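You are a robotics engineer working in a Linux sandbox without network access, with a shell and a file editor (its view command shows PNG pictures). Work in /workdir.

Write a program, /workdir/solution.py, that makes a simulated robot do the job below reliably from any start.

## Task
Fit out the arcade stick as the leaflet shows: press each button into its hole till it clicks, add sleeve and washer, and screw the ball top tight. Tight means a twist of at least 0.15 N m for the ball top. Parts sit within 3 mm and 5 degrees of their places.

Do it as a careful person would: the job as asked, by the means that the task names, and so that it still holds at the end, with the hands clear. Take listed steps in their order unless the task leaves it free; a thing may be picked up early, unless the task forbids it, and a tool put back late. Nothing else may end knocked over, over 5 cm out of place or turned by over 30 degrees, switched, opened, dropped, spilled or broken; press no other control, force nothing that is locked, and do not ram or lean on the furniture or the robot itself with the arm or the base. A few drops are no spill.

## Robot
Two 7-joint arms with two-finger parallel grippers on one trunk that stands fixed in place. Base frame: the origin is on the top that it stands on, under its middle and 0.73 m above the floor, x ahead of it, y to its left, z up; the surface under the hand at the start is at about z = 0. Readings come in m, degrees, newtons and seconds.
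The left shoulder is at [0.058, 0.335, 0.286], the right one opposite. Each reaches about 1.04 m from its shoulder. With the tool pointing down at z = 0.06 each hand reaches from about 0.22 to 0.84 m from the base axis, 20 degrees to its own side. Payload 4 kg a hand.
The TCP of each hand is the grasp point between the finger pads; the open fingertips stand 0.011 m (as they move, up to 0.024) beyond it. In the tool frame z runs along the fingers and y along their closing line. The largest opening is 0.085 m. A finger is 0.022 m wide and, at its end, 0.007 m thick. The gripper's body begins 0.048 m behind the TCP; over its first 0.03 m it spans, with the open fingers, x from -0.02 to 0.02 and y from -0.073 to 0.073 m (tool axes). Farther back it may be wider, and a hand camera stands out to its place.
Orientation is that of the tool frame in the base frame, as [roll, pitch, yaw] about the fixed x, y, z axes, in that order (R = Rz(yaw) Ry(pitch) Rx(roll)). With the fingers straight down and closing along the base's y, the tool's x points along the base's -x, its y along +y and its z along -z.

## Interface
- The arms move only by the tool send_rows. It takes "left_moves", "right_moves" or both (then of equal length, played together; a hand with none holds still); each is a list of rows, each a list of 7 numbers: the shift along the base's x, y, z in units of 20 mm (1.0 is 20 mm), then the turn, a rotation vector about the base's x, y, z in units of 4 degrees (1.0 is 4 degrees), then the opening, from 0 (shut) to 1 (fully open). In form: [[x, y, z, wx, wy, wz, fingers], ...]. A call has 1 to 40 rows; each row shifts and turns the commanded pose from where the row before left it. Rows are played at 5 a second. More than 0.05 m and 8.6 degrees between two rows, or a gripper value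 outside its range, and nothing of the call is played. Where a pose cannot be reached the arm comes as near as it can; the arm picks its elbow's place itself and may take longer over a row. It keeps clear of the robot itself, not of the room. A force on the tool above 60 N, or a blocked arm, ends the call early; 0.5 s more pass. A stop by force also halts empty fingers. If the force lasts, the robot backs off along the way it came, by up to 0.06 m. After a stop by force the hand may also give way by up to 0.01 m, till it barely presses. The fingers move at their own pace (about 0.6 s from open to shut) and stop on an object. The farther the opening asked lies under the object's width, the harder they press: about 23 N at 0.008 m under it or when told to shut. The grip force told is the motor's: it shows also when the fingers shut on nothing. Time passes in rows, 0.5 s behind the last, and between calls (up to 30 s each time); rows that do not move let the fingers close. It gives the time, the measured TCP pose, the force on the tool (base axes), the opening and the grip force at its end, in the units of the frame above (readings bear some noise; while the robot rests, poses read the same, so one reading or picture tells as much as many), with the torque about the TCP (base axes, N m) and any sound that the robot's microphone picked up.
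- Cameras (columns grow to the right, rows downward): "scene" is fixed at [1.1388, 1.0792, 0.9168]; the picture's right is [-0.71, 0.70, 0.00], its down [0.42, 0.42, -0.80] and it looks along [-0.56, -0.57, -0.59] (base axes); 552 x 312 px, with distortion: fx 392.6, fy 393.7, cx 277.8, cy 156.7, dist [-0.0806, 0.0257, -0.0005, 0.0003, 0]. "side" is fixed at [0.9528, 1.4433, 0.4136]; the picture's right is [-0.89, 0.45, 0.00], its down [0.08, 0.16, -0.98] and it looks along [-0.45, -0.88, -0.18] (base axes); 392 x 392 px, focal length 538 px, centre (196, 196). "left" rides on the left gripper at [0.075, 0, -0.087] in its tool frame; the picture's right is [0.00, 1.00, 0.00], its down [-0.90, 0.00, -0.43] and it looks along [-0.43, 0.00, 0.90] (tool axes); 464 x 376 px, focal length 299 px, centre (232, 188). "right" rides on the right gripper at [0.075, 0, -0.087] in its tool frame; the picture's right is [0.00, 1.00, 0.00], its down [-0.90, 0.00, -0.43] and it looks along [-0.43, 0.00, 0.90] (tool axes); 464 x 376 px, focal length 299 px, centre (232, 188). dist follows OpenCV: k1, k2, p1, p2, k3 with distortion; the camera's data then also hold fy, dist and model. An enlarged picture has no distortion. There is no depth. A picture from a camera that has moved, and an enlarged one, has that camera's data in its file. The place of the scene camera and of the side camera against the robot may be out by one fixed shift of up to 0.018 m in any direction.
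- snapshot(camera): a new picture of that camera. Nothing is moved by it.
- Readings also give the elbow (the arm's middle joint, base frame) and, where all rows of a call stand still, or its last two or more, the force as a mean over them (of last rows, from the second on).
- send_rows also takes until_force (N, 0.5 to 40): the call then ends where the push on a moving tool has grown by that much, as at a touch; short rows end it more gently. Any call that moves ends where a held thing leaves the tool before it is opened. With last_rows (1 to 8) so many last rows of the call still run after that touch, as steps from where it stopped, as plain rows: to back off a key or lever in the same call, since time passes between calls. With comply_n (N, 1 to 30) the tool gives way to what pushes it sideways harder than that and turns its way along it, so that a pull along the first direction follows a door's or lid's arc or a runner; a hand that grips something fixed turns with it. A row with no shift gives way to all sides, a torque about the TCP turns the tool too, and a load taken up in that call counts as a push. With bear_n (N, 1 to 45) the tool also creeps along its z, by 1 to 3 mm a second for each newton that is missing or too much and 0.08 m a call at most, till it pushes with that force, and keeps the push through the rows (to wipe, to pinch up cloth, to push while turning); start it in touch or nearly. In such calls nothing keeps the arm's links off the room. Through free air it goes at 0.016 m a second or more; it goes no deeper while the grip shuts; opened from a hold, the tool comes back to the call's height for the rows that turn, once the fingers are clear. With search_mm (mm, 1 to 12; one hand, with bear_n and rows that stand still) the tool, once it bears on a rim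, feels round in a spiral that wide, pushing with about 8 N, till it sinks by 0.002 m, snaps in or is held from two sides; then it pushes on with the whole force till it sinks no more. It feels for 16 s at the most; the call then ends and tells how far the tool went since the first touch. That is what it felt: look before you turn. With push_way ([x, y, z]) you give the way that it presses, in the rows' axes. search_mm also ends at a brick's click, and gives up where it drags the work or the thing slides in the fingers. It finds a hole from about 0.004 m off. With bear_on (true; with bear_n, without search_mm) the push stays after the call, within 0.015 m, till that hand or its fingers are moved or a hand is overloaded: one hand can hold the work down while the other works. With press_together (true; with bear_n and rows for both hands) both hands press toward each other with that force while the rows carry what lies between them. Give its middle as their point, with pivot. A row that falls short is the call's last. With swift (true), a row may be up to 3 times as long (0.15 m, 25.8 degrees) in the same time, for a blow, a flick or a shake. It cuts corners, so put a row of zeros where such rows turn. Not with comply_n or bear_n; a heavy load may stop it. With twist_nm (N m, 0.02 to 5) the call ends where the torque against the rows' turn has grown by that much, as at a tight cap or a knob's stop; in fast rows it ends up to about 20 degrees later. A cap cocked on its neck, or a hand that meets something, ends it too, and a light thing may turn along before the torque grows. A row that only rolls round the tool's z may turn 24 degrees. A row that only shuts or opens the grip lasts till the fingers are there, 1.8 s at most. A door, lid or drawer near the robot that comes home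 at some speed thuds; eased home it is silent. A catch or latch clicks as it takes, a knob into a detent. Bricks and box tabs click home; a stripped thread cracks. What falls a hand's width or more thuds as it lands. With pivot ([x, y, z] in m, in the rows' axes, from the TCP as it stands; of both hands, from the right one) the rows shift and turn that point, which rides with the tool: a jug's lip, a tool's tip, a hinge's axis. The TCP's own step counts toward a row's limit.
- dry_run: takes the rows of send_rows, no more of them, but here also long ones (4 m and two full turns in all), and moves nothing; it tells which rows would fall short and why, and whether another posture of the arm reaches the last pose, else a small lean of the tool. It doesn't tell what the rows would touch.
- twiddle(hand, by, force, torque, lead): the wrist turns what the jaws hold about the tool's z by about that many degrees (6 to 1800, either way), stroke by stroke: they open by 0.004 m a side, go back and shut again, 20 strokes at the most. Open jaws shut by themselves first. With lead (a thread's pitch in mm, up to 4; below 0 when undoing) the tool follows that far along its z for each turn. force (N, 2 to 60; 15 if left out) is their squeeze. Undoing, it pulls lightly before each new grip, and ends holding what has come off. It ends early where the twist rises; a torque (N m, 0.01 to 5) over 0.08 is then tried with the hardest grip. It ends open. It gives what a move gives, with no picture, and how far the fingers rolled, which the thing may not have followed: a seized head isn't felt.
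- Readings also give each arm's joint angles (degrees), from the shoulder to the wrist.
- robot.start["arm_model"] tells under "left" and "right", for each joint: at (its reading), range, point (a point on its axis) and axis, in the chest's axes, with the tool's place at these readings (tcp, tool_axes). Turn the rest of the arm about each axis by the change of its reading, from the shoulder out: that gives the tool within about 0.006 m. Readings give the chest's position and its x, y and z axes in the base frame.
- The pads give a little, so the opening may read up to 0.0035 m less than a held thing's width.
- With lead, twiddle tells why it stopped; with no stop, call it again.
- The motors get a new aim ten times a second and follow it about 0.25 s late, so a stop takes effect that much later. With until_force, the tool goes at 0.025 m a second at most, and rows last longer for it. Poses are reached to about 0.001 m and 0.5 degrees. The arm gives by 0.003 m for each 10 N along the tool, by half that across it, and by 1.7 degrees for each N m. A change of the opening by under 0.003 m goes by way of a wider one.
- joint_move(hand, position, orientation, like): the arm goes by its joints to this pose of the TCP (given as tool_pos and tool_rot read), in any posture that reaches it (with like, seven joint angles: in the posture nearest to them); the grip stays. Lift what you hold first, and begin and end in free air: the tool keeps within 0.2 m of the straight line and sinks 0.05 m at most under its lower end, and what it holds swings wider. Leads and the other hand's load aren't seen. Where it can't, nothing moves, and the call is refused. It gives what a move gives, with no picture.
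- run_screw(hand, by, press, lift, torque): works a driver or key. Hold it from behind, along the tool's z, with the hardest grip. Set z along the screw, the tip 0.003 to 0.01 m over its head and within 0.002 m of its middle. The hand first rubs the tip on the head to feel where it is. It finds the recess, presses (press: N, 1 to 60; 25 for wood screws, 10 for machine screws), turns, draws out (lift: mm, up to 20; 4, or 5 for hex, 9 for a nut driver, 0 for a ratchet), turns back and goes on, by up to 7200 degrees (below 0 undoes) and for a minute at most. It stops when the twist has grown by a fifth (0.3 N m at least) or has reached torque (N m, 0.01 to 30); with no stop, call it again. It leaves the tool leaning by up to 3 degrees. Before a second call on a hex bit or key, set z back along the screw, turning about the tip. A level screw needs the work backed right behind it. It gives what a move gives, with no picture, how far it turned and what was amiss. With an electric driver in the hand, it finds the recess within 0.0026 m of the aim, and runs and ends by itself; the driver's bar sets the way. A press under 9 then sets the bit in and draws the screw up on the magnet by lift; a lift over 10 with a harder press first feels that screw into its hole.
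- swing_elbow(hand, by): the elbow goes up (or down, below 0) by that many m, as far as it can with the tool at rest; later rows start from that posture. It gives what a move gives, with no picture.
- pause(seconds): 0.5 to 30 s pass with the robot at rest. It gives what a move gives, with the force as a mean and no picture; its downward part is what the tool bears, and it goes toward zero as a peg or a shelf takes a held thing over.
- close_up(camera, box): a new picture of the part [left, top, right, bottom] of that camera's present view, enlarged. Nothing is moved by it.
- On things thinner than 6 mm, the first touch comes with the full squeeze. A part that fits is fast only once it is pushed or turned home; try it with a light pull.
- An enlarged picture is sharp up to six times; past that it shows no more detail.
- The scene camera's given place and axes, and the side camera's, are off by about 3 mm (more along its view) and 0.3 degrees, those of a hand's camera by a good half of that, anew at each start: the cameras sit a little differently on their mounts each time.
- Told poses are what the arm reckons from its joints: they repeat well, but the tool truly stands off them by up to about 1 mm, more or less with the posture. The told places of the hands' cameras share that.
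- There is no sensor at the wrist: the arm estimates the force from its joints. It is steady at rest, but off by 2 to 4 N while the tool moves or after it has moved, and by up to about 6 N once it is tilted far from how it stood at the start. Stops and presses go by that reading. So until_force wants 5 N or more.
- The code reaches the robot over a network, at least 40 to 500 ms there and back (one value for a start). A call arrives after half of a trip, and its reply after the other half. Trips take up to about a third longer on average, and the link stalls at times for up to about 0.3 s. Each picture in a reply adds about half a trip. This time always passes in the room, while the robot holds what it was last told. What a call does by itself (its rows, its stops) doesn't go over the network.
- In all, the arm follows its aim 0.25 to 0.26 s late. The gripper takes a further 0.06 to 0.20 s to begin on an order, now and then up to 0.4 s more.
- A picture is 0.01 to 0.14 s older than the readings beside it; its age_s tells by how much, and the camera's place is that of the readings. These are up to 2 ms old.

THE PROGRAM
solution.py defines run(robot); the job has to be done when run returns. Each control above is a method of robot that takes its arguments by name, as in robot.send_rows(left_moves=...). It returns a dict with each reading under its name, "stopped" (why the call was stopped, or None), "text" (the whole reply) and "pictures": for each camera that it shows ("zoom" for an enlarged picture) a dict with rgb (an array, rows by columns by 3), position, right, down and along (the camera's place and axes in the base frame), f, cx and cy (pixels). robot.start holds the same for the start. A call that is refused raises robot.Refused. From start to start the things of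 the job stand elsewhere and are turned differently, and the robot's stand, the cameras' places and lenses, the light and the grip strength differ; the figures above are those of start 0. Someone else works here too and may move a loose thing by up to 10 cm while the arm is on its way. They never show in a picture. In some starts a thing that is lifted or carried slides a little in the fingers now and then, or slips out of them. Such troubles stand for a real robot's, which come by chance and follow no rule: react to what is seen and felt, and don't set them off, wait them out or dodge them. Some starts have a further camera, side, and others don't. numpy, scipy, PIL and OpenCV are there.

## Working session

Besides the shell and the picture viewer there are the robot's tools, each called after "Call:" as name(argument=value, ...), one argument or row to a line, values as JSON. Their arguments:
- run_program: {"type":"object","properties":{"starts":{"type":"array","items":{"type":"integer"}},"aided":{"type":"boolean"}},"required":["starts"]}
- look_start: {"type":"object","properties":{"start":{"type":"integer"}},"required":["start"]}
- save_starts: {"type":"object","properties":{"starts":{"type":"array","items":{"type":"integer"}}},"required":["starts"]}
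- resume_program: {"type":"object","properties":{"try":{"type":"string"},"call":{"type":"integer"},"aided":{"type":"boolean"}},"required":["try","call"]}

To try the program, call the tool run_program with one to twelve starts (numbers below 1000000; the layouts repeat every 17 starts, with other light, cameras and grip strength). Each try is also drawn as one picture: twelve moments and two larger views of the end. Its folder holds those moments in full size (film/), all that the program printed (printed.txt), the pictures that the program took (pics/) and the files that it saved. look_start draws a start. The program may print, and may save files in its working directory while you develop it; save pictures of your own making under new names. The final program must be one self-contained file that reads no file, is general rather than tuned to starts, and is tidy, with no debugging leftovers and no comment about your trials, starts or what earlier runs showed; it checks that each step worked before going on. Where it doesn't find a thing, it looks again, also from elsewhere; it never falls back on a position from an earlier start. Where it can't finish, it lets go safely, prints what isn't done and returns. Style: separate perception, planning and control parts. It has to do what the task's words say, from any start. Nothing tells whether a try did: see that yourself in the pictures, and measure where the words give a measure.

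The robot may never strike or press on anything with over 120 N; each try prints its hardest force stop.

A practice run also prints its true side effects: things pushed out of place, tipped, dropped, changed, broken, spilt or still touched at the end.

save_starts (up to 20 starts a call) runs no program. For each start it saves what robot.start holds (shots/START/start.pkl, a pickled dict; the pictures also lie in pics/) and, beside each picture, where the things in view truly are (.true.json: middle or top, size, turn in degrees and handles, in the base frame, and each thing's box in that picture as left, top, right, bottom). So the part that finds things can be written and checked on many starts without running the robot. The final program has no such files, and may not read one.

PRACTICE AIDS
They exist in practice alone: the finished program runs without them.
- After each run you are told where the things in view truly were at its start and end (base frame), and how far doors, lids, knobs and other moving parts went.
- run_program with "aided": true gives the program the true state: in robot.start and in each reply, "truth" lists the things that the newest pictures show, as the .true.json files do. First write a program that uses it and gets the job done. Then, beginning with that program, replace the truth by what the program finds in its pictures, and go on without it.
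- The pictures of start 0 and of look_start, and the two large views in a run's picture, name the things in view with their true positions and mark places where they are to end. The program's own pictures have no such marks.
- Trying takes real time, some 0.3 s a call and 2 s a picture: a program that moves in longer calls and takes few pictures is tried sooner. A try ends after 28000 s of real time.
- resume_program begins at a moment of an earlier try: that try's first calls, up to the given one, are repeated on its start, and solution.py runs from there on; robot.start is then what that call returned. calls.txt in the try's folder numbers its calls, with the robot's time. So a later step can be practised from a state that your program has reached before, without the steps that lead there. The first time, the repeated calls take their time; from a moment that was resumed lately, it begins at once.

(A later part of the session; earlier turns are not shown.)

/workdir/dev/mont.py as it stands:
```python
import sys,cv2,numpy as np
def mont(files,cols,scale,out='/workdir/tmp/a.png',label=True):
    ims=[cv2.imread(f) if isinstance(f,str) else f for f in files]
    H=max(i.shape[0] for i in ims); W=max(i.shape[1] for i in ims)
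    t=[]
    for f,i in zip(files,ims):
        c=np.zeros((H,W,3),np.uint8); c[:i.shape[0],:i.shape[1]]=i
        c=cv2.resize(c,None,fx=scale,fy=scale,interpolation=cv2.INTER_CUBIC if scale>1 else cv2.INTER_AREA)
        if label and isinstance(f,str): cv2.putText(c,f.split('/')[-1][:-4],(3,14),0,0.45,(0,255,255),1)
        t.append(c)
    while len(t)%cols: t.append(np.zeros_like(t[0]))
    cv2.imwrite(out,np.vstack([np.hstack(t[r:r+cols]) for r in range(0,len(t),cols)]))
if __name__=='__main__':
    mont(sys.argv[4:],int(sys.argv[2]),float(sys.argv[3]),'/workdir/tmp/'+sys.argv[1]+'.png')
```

```bash
cd /workdir && dev/lg 017_start37 "slipped out" 14 60
```

```text
243 # identify white [341. 371. 24.] -> white [340.4 370.3 30.9] ax [-0.004 0. 1. ] tilt 0.2 sc 0.68 | err [ 0.4 0.3 -0.9] true tilt 0
245 # identify white [361. 405. 20.] -> None
246 # identify sleeve [271. 375. 20.] -> None
 # plan_pick white [340.4 370.3 30.9] ax [0. 0. 1.] tilt 0.0 sc 0.68 lean<= 30 -> ('cost 1.4 clear 5.7', 'lean', 0, 'low', np.False_) cpu 0.4
247 rows l t 381.0 [0.3412, 0.3707, 0.1306] [-179.8, 0.1, 70.0] F [-0.8, 0.7, 0.0] gap 0.055
 # >> pick
248 rows l t 382.5 [0.3412, 0.3706, 0.1305] [-179.8, 0.1, 70.0] F [-0.8, 0.8, -0.1] gap 0.0437
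249 rows l t 386.4 [0.3412, 0.3699, 0.0529] [179.9, 0.0, 69.9] F [1.7, -0.7, -0.7] gap 0.0437 {uf7.0}
250 rows l t 387.9 [0.3412, 0.3703, 0.0493] [179.8, -0.1, 70.0] F [-0.4, 0.8, -0.4] gap 0.0437 {uf6.0}
251 rows l t 389.4 [0.3411, 0.3703, 0.0495] [179.8, -0.1, 70.0] F [-0.5, 0.8, -0.1] gap 0.0331
252 rows l t 392.5 [0.342, 0.3707, 0.1311] [-179.9, 0.0, 70.0] F [-1.7, 1.9, 0.2] gap 0.0226
253 # held white [ 0. 0. 18.7] ax [ 0. 0. -1.] tilt 180.0 sc 0.00 -> None
 # >> carry ('white', 6, 0.002)
254 rows l t 394.0 [0.3419, 0.3706, 0.1309] [-179.8, 0.1, 70.0] F [-0.4, 1.8, 1.5] gap 0.0 stopped in row 1 (left hand): the held thing left the tool; the commanded pose is now the measured one
 # PRINT Step 6 (white): the part slipped out of the fingers.
 # >> attempt ('white', 6, 0.002)
 # >> search
255 jm l t 396.8 [0.3258, 0.3431, 0.2492] [180.0, -26.0, 60.1] F [0.1, 2.3, -0.1] gap 0.0
256 rows l t 397.8 [0.326, 0.3429, 0.2492] [-180.0, -25.9, 60.1] F [-0.1, 2.2, -0.8] gap 0.0
258 # identify white [450. 98. 20.] -> None
259 # identify white [587. 403. 67.] -> None
260 # identify white [358. 396. 20.] -> None
261 jm l t 408.7 [0.5437, 0.3605, 0.2886] [-179.8, -25.9, 19.8] F [-0.1, 1.0, -0.1] gap 0.0
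262 rows l t 409.8 [0.5434, 0.3607, 0.2889] [-179.8, -26.0, 19.8] F [0.3, 0.4, 0.1] gap 0.0
264 # identify white [504. 449. 67.] -> None
265 # identify white [648. 676. 20.] -> None
266 # identify white [591. 627. 20.] -> None
267 jm l t 420.5 [0.3829, 0.1686, 0.289] [-179.9, -26.0, 19.8] F [0.3, 1.5, 0.7] gap 0.0
268 rows l t 421.6 [0.3829, 0.1686, 0.289] [180.0, -26.0, 19.8] F [0.4, 1.1, 0.7] gap 0.0
270 # identify white [453. 276. 67.] -> None
271 # identify white [368. 303. 67.] -> None
272 # identify white [567. 218. 20.] -> None
273 jm l t 431.7 [0.2187, 0.0151, 0.2885] [179.8, -26.0, 0.2] F [0.0, 1.4, 0.0] gap 0.0
274 rows l t 432.8 [0.2193, 0.0151, 0.2889] [179.8, -26.0, 0.1] F [-0.4, 1.5, 0.3] gap 0.0
276 # identify white [305. -64. 20.] -> None
277 jm l t 439.8 [0.0625, 0.1701, 0.2884] [-180.0, -26.3, 0.1] F [-0.8, 1.1, 1.0] gap 0.0
278 rows l t 440.9 [0.0627, 0.1699, 0.2885] [-179.9, -26.2, 0.1] F [-0.6, 1.0, 0.5] gap 0.0
280 # identify white [296. -57. 20.] -> None
281 # identify white [ 2. 339. 20.] -> None
282 # identify white [ 32. -92. 20.] -> None
283 jm l t 451.6 [0.232, 0.3131, 0.2886] [179.8, -25.8, 40.1] F [-0.2, 0.7, 1.1] gap 0.0
284 rows l t 452.7 [0.2319, 0.3129, 0.2888] [179.8, -25.9, 40.0] F [0.1, 0.9, 0.9] gap 0.0
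286 # identify white [330. 337. 20.] -> white [325.6 325.5 21.2] ax [-0.35 -0.932 0.096] tilt 84.5 sc 0.59 | err [ 0. 0.6 -1.7] true tilt 85
 # >> approach ('white', 6, 0.002)
 # plan_pick white [325.6 325.5 21.2] ax [-0.35 -0.932 0.096] tilt 84.5 sc 0.59 lean<= 30 -> [] cpu 0.0
 # plan_pick white [325.6 325.5 21.2] ax [-0.35 -0.932 0.096] tilt 84.5 sc 0.59 lean<= 30 -> [] cpu 0.0
 # plan_pick white [325.6 325.5 21.2] ax [-0.35 -0.932 0.096] tilt 84.5 sc 0.59 lean<= 90 -> [] cpu 0.1
 # plan_pick white [325.6 325.5 21.2] ax [-0.35 -0.932 0.096] tilt 84.5 sc 0.59 lean<= 90 -> [] cpu 0.1
 # plan_pick white [325.6 325.5 21.2] ax [-0.35 -0.932 0.096] tilt 84.5 sc 0.59 lean<= 135 -> [] cpu 0.1
 # plan_pick white [325.6 325.5 21.2] ax [-0.35 -0.932 0.096] tilt 84.5 sc 0.59 lean<= 135 -> [] cpu 0.1
 # plan_pick white [325.6 325.5 21.2] ax [-0.35 -0.932 0.096] tilt 84.5 sc 0.59 lean<= 30 -> [] cpu 0.0
 # plan_pick white [325.6 325.5 21.2] ax [-0.35 -0.932 0.096] tilt 84.5 sc 0.59 lean<= 30 -> [] cpu 0.0
 # plan_pick white [325.6 325.5 21.2] ax [-0.35 -0.932 0.096] tilt 84.5 sc 0.59 lean<= 30 -> [] cpu 0.0
 # plan_pick white [325.6 325.5 21.2] ax [-0.35 -0.932 0.096] tilt 84.5 sc 0.59 lean<= 90 -> [] cpu 0.1
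 # plan_pick white [325.6 325.5 21.2] ax [-0.35 -0.932 0.096] tilt 84.5 sc 0.59 lean<= 90 -> [] cpu 0.1
 # plan_pick white [325.6 325.5 21.2] ax [-0.35 -0.932 0.096] tilt 84.5 sc 0.59 lean<= 90 -> [] cpu 0.1
 # plan_pick white [325.6 325.5 21.2] ax [-0.35 -0.932 0.096] tilt 84.5 sc 0.59 lean<= 135 -> [] cpu 0.1
 # plan_pick white [325.6 325.5 21.2] ax [-0.35 -0.932 0.096] tilt 84.5 sc 0.59 lean<= 135 -> [] cpu 0.1
 # plan_pick white [325.6 325.5 21.2] ax [-0.35 -0.932 0.096] tilt 84.5 sc 0.59 lean<= 135 -> [] cpu 0.1
 # PRINT Step 6 (white): no arm can get hold of the part.
 # >> attempt ('white', 6, 0.002)
 # >> search
287 jm l t 461.3 [0.3044, 0.3139, 0.2487] [-179.8, -26.2, 40.1] F [-0.5, 1.5, 0.2] gap 0.0
288 rows l t 462.4 [0.3043, 0.3139, 0.2489] [-179.9, -26.2, 40.1] F [-0.5, 1.3, 0.0] gap 0.0
290 # identify white [329. 337. 20.] -> white [325.4 325.4 22.2] ax [-0.356 -0.929 0.103] tilt 84.1 sc 0.56 | err [-0.1 0.5 -0.8] true tilt 85
 # >> approach ('white', 6, 0.002)
 # plan_pick white [325.4 325.4 22.2] ax [-0.356 -0.929 0.103] tilt 84.1 sc 0.56 lean<= 30 -> [] cpu 0.0
 # plan_pick white [325.4 325.4 22.2] ax [-0.356 -0.929 0.103] tilt 84.1 sc 0.56 lean<= 30 -> [] cpu 0.0
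 # plan_pick white [325.4 325.4 22.2] ax [-0.356 -0.929 0.103] tilt 84.1 sc 0.56 lean<= 90 -> [] cpu 0.1
 # plan_pick white [325.4 325.4 22.2] ax [-0.356 -0.929 0.103] tilt 84.1 sc 0.56 lean<= 90 -> [] cpu 0.1
 # plan_pick white [325.4 325.4 22.2] ax [-0.356 -0.929 0.103] tilt 84.1 sc 0.56 lean<= 135 -> [] cpu 0.1
 # plan_pick white [325.4 325.4 22.2] ax [-0.356 -0.929 0.103] tilt 84.1 sc 0.56 lean<= 135 -> [] cpu 0.1
 # plan_pick white [325.4 325.4 22.2] ax [-0.356 -0.929 0.103] tilt 84.1 sc 0.56 lean<= 30 -> [] cpu 0.0
 # plan_pick white [325.4 325.4 22.2] ax [-0.356 -0.929 0.103] tilt 84.1 sc 0.56 lean<= 30 -> [] cpu 0.0
 # plan_pick white [325.4 325.4 22.2] ax [-0.356 -0.929 0.103] tilt 84.1 sc 0.56 lean<= 30 -> [] cpu 0.0
```

View /workdir/runs/017_start37/film.png

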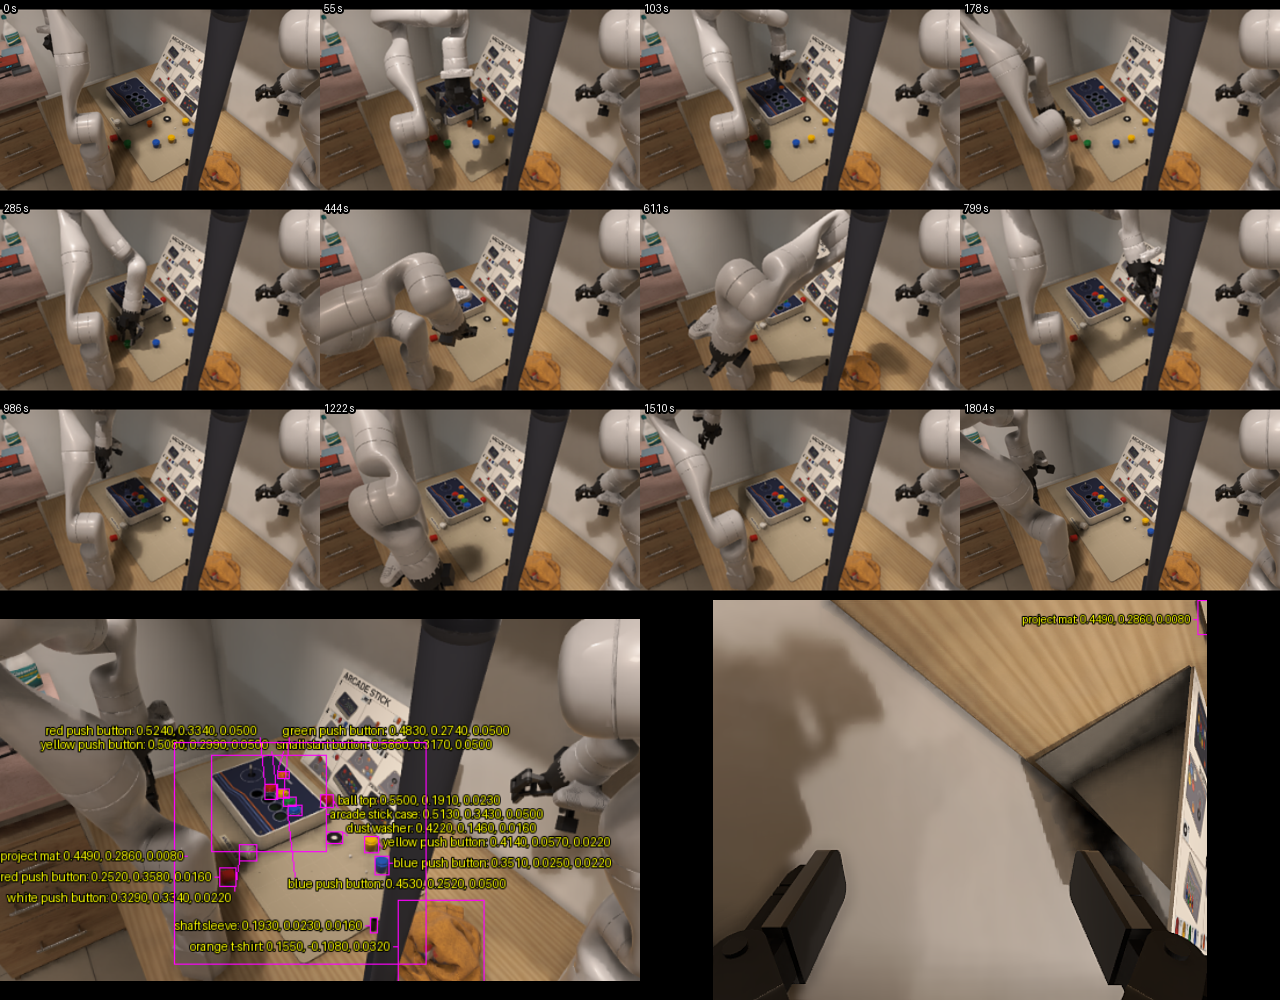

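```bash
cd /workdir && for s in 45 46; do for k in 1 2 3; do [ $(grep -c "slipped out" runs/017_start$s/calls.log) -ge $k ] && { echo "== $s #$k"; dev/lg 017_start$s "slipped out" 8 0 $k | cut -c1-200; }; done; done
```

```text
== 45 #1
60 rows l t 92.9 [0.4663, -0.2689, 0.1324] [179.9, -9.7, -60.1] F [1.1, 1.1, 2.4] gap 0.0269
61 # held start [-0. -0. 19.3] ax [ 0.174 0. -0.985] tilt 170.0 sc 0.00 -> start [ 0.6 -0.7 18.9] ax [ 0.161 0.017 -0.987] tilt 170.7 sc 0.67 | err [0.9 0.1 0.1] true tilt 1
 # >> carry ('start', 1, 0.002)
62 rows l t 95.2 [0.4663, -0.2688, 0.1591] [179.9, -9.7, -60.1] F [3.0, 1.1, 1.8] gap 0.0269
63 jm l t 98.0 [0.481, -0.0864, 0.3646] [-150.1, 0.5, -87.4] F [1.6, 1.9, 2.1] gap 0.0269
64 jm REFUSED it found no way there; nothing moved {'hand': '', 'position': [0.298, 0.306, 0.16], 'like': [115.188, -33.615, 92.537, 130.966, 32.576, 57.211, 95.434], 'orientation': [178.803, -7.976, 
65 jm l t 100.8 [0.463, 0.1578, 0.3951] [-153.4, 10.2, -100.8] F [2.5, 1.8, 2.2] gap 0.0269
66 jm l t 103.9 [0.3001, 0.3067, 0.161] [179.0, -7.9, -138.7] F [2.9, 1.3, 2.0] gap 0.0 heard: thud / stopped (left hand): the held thing left the tool; the commanded pose is now the measured one
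 # PRINT Step 1 (start): the part slipped out of the fingers.
== 45 #2
154 rows l t 241.4 [0.3133, -0.1717, 0.0521] [180.0, 0.1, -20.0] F [-0.1, 0.6, 3.9] gap 0.0441 {uf7.0}
155 rows l t 243.0 [0.3131, -0.1719, 0.0502] [180.0, 0.1, -20.1] F [0.8, 3.0, 3.6] gap 0.0441 {uf6.0}
156 rows l t 244.8 [0.3131, -0.1719, 0.0502] [180.0, 0.1, -20.0] F [0.7, 2.0, 3.6] gap 0.0331
157 rows l t 247.9 [0.3131, -0.1722, 0.1299] [180.0, 0.0, -20.1] F [1.0, 0.6, 1.8] gap 0.0331
158 # held yellow [ 0. 0. 18.7] ax [ 0. 0. -1.] tilt 180.0 sc 0.00 -> yellow [-0.2 -0.7 18.6] ax [-0.008 0.009 -1. ] tilt 179.3 sc 0.81 | err [ 0.3 0.6 -0.5] true tilt 0
 # >> carry ('yellow', 3, 0.002)
159 rows l t 250.2 [0.3136, -0.1719, 0.1603] [180.0, 0.1, -20.0] F [1.8, 1.8, 0.9] gap 0.0331
160 jm l t 253.5 [0.3681, 0.2392, 0.1638] [-179.8, -0.2, -7.8] F [1.6, -0.2, 3.5] gap 0.0 heard: thud / stopped (left hand): the held thing left the tool; the commanded pose is now the measured one
 # PRINT Step 3 (yellow): the part slipped out of the fingers.
== 45 #3
569 rows l t 938.8 [0.5173, -0.1784, 0.0345] [179.9, -0.1, 50.1] F [2.5, 0.5, 2.7] gap 0.046 {uf7.0}
570 rows l t 940.3 [0.5173, -0.1785, 0.032] [179.9, -0.1, 50.1] F [1.0, -0.7, 3.6] gap 0.046 {uf6.0}
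571 rows l t 942.1 [0.5174, -0.1786, 0.0321] [179.9, -0.1, 50.1] F [2.6, -0.1, 2.5] gap 0.0335
572 rows l t 945.6 [0.5182, -0.1775, 0.1304] [179.9, -0.1, 50.1] F [1.1, 1.5, 1.9] gap 0.0335
573 # held ball [ 0. 0. 14.] ax [ 0. 0. -1.] tilt 180.0 sc 0.00 -> ball [ 0.4 0.3 11.2] ax [-0. -0. -1.] tilt 180.0 sc 0.97 | err [-0.3 -0.4 -1.3] true tilt 0
 # >> carry ('ball', 0, 0.0425)
574 jm l t 948.0 [0.4895, -0.0779, 0.1881] [-171.3, 9.3, 35.4] F [1.2, 0.5, 0.7] gap 0.0335
575 jm l t 952.4 [0.307, 0.1518, 0.1687] [-177.3, 3.0, -54.8] F [0.2, 1.9, 1.9] gap 0.0 heard: thud / stopped (left hand): the held thing left the tool; the commanded pose is now the measured one
 # PRINT Step 12 (ball): the part slipped out of the fingers.
== 46 #1
362 rows l t 558.6 [0.4777, -0.1627, 0.0527] [179.8, -0.1, -99.9] F [1.6, 0.7, 1.9] gap 0.0439 {uf7.0}
363 rows l t 560.1 [0.4781, -0.1633, 0.0493] [179.9, -0.1, -99.9] F [1.2, 1.1, 1.5] gap 0.0439 {uf6.0}
364 rows l t 561.8 [0.4778, -0.1635, 0.0495] [179.8, -0.1, -99.8] F [1.6, 1.0, 1.9] gap 0.0329
365 rows l t 564.9 [0.4773, -0.1644, 0.1311] [179.8, -0.1, -99.8] F [1.9, 1.4, -1.5] gap 0.0329
366 # held yellow [ 0. 0. 18.7] ax [ 0. 0. -1.] tilt 180.0 sc 0.00 -> yellow [-0.5 -0.4 17.5] ax [-0.011 0.01 -1. ] tilt 179.1 sc 0.81 | err [-0.2 -1.1 0.8] true tilt 0
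 # >> carry ('yellow', 9, 0.002)
367 rows l t 567.0 [0.4778, -0.1641, 0.1604] [179.9, -0.1, -99.8] F [2.4, 2.1, -1.9] gap 0.0329
368 jm l t 570.0 [0.503, 0.1941, 0.169] [179.2, -1.1, -45.1] F [1.4, 1.2, 0.8] gap 0.0 heard: thud / stopped (left hand): the held thing left the tool; the commanded pose is now the measured one
 # PRINT Step 9 (yellow): the part slipped out of the fingers.
```

```bash
cd /workdir && for s in 46 35 37; do echo "== $s"; dev/lg 017_start$s "did not close" 12 0 | cut -c1-200; done; echo; dev/lg 017_start36 "not where it was" 8 14 | cut -c1-200
```

```text
== 46
131 # identify white [396. -91. 20.] -> None
132 # identify sleeve [ 376. -122. 20.] -> None
 # plan_pick yellow [ 370.3 -102.6 31.3] ax [0. 0. 1.] tilt 0.0 sc 0.74 lean<= 30 -> ('cost 1.4 clear 5.7', 'lean', 0, 'low', np.False_) cpu 0.4
133 jm l t 197.6 [0.3707, -0.1026, 0.131] [-179.8, -0.1, -70.0] F [1.2, 2.1, 0.2] gap 0.0552
134 rows l t 198.7 [0.3707, -0.1026, 0.131] [-179.8, -0.1, -70.1] F [1.4, 2.2, 0.1] gap 0.0552
 # >> pick
135 rows l t 200.2 [0.3707, -0.1026, 0.131] [-179.8, -0.1, -70.0] F [1.7, 1.7, 0.1] gap 0.0444
136 rows l t 204.1 [0.3701, -0.1028, 0.0523] [-179.8, -0.1, -70.0] F [-0.6, 1.7, 1.2] gap 0.0444 {uf7.0}
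137 rows l t 205.6 [0.3701, -0.1027, 0.0492] [-179.8, 0.0, -70.0] F [0.6, 1.1, 1.8] gap 0.0444 {uf6.0}
138 rows l t 207.2 [0.3701, -0.1028, 0.0493] [-179.8, -0.1, -70.0] F [0.9, 0.7, 0.9] gap 0.0
139 rows l t 209.0 [0.3701, -0.1028, 0.0492] [-179.8, -0.1, -70.0] F [1.2, 0.8, 0.8] gap 0.0437
140 rows l t 211.3 [0.3712, -0.1026, 0.1306] [-179.8, -0.1, -70.0] F [1.2, 0.9, -0.5] gap 0.0437
 # PRINT Step 3 (yellow): the fingers did not close on the part.
== 35
53 # identify sleeve [253. 153. 20.] -> None
54 # identify washer [252. 156. 20.] -> None
 # plan_pick start [277.9 139.6 31.9] ax [0. 0. 1.] tilt 0.0 sc 0.71 lean<= 30 -> ('cost 1.4 clear 5.8', 'lean', 0, 'low', np.False_) cpu 0.4
55 jm l t 77.7 [0.2782, 0.1399, 0.1317] [180.0, 0.0, -50.0] F [-0.2, 1.5, 0.5] gap 0.0853
56 rows l t 78.8 [0.2782, 0.1399, 0.1317] [-179.9, 0.0, -50.0] F [-0.3, 1.5, 0.7] gap 0.0853
 # >> pick
57 rows l t 80.7 [0.2782, 0.1399, 0.1317] [180.0, 0.0, -50.0] F [-0.4, 1.5, 0.6] gap 0.0385
58 rows l t 84.7 [0.2781, 0.1397, 0.0549] [180.0, 0.1, -50.0] F [0.6, 1.0, 0.5] gap 0.0385 {uf7.0}
59 rows l t 86.2 [0.2786, 0.1395, 0.0518] [-179.9, 0.0, -50.0] F [0.5, 1.3, 0.3] gap 0.0385 {uf6.0}
60 rows l t 87.9 [0.2786, 0.1394, 0.0518] [-179.9, 0.0, -50.0] F [0.6, 1.1, 0.1] gap 0.0
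61 rows l t 89.6 [0.2786, 0.1394, 0.0518] [-179.9, 0.0, -50.0] F [0.6, 0.9, -0.1] gap 0.038
62 rows l t 92.0 [0.2778, 0.1391, 0.1319] [-179.9, 0.0, -50.0] F [-1.2, -0.8, -1.8] gap 0.038
 # PRINT Step 1 (start): the fingers did not close on the part.
== 37
87 # identify white [193. 344. 20.] -> None
88 # identify sleeve [159. 364. 20.] -> None
 # plan_pick red [186.7 367. 25.1] ax [0. 0. 1.] tilt 0.0 sc 0.82 lean<= 30 -> ('cost 4.7 clear 5.7', 'lean', 19, 'low', np.False_) cpu 0.6
89 jm l t 137.3 [0.1927, 0.3684, 0.1333] [-179.9, 19.0, 10.0] F [0.0, 0.4, 0.6] gap 0.055
90 rows l t 138.4 [0.1928, 0.3685, 0.1333] [-179.9, 19.0, 10.0] F [0.0, 0.6, 0.8] gap 0.055
 # >> pick
91 rows l t 139.9 [0.1928, 0.3684, 0.1333] [-179.9, 19.0, 10.0] F [0.1, 0.3, 1.0] gap 0.0441
92 rows l t 144.3 [0.1921, 0.3677, 0.0452] [-180.0, 19.1, 10.0] F [-0.2, 0.5, 0.5] gap 0.0441 {uf7.0}
93 rows l t 145.8 [0.1923, 0.3683, 0.042] [-179.9, 19.0, 10.0] F [0.4, 0.4, -0.4] gap 0.0441 {uf6.0}
94 rows l t 147.5 [0.1924, 0.3683, 0.042] [-179.9, 19.0, 10.0] F [0.4, 0.1, -0.3] gap 0.0
95 rows l t 149.2 [0.1924, 0.3683, 0.042] [-179.9, 19.0, 10.0] F [0.3, 0.1, -0.3] gap 0.0437
96 rows l t 151.7 [0.1931, 0.3683, 0.1329] [-179.9, 18.9, 10.0] F [-0.4, 0.5, -1.4] gap 0.0437
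 # PRINT Step 2 (red): the fingers did not close on the part.

431 # place sleeve [585.7 485.1 77.5] ax [-0.002 0.016 1. ] tilt 0.9 sc 0.51 offset [-0.2 -0. 0.5] | err [-0.2 1. 0.5] true tilt 0
 # >> attempt ('washer', 0, 0.001)
 # >> approach ('washer', 0, 0.001)
 # plan_pick washer [420.3 144.8 14.2] ax [0. 0. 1.] tilt 0.0 sc 0.80 lean<= 20 -> ('cost 1.9 clear 5.6', 'lean', 0, 'low', np.False_) cpu 0.3
432 jm l t 693.5 [0.4202, 0.1449, 0.1311] [-179.7, 0.0, -0.1] F [0.3, 0.7, -0.6] gap 0.0177
433 rows l t 694.8 [0.4206, 0.1452, 0.1309] [-179.8, 0.2, 0.1] F [0.1, 0.9, -1.1] gap 0.0177
434 rows l t 696.6 [0.4206, 0.1452, 0.1309] [-179.8, 0.2, 0.1] F [0.3, 0.9, -0.9] gap 0.0547
435 # identify washer [420. 145. 14.] -> None
 # PRINT Step 11 (washer): the part is not where it was.
 # >> attempt ('washer', 0, 0.001)
 # >> search
436 jm l t 699.9 [0.3902, 0.1554, 0.2487] [-180.0, -26.2, -20.3] F [0.2, 0.7, -1.0] gap 0.0547
437 rows l t 701.1 [0.3906, 0.1553, 0.2487] [-180.0, -26.2, -20.2] F [0.0, 0.4, -0.6] gap 0.0547
439 # identify washer [433. 148. 20.] -> washer [421.4 146.5 15.7] ax [ 0.038 -0.051 0.998] tilt 3.6 sc 0.88 | err [-0.6 0.5 -0.3] true tilt 0
 # >> approach ('washer', 0, 0.001)
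 # plan_pick washer [421.4 146.5 15.7] ax [0. 0. 1.] tilt 0.0 sc 0.88 lean<= 20 -> ('cost 1.8 clear 5.6', 'lean', 0, 'low', np.False_) cpu 0.3
440 jm l t 705.0 [0.4222, 0.1465, 0.1308] [-179.9, -0.1, 9.9] F [0.1, 0.7, -0.2] gap 0.0547
441 rows l t 706.2 [0.421, 0.1468, 0.1308] [-180.0, -0.2, 9.8] F [0.3, 1.0, -0.3] gap 0.0547
442 # identify washer [421. 146. 16.] -> washer [421.8 147. 15.7] ax [ 0.004 -0.006 1. ] tilt 0.4 sc 0.81 | err [-0.2 1. -0.3] true tilt 0
444 # identify white [488. 130. 20.] -> None
 # plan_pick washer [421.8 147. 15.7] ax [0. 0. 1.] tilt 0.0 sc 0.81 lean<= 20 -> ('cost 1.5 clear 5.6', 'lean', 0, 'low', np.False_) cpu 0.3
445 jm l t 710.4 [0.4222, 0.1474, 0.1309] [180.0, -0.2, 19.8] F [-1.5, 0.3, -0.4] gap 0.0547
446 rows l t 711.6 [0.4222, 0.1474, 0.1309] [180.0, -0.2, 19.8] F [-1.3, 0.2, -0.5] gap 0.0547
```

```bash
cd /workdir && python3 dev/mont.py a 3 0.9 runs/017_start37/p257.png runs/017_start37/p285.png runs/017_start37/o286.jpg runs/017_start36/p435.png runs/017_start36/o442.jpg runs/017_start37/p260.png
```

```text
(no output)
```

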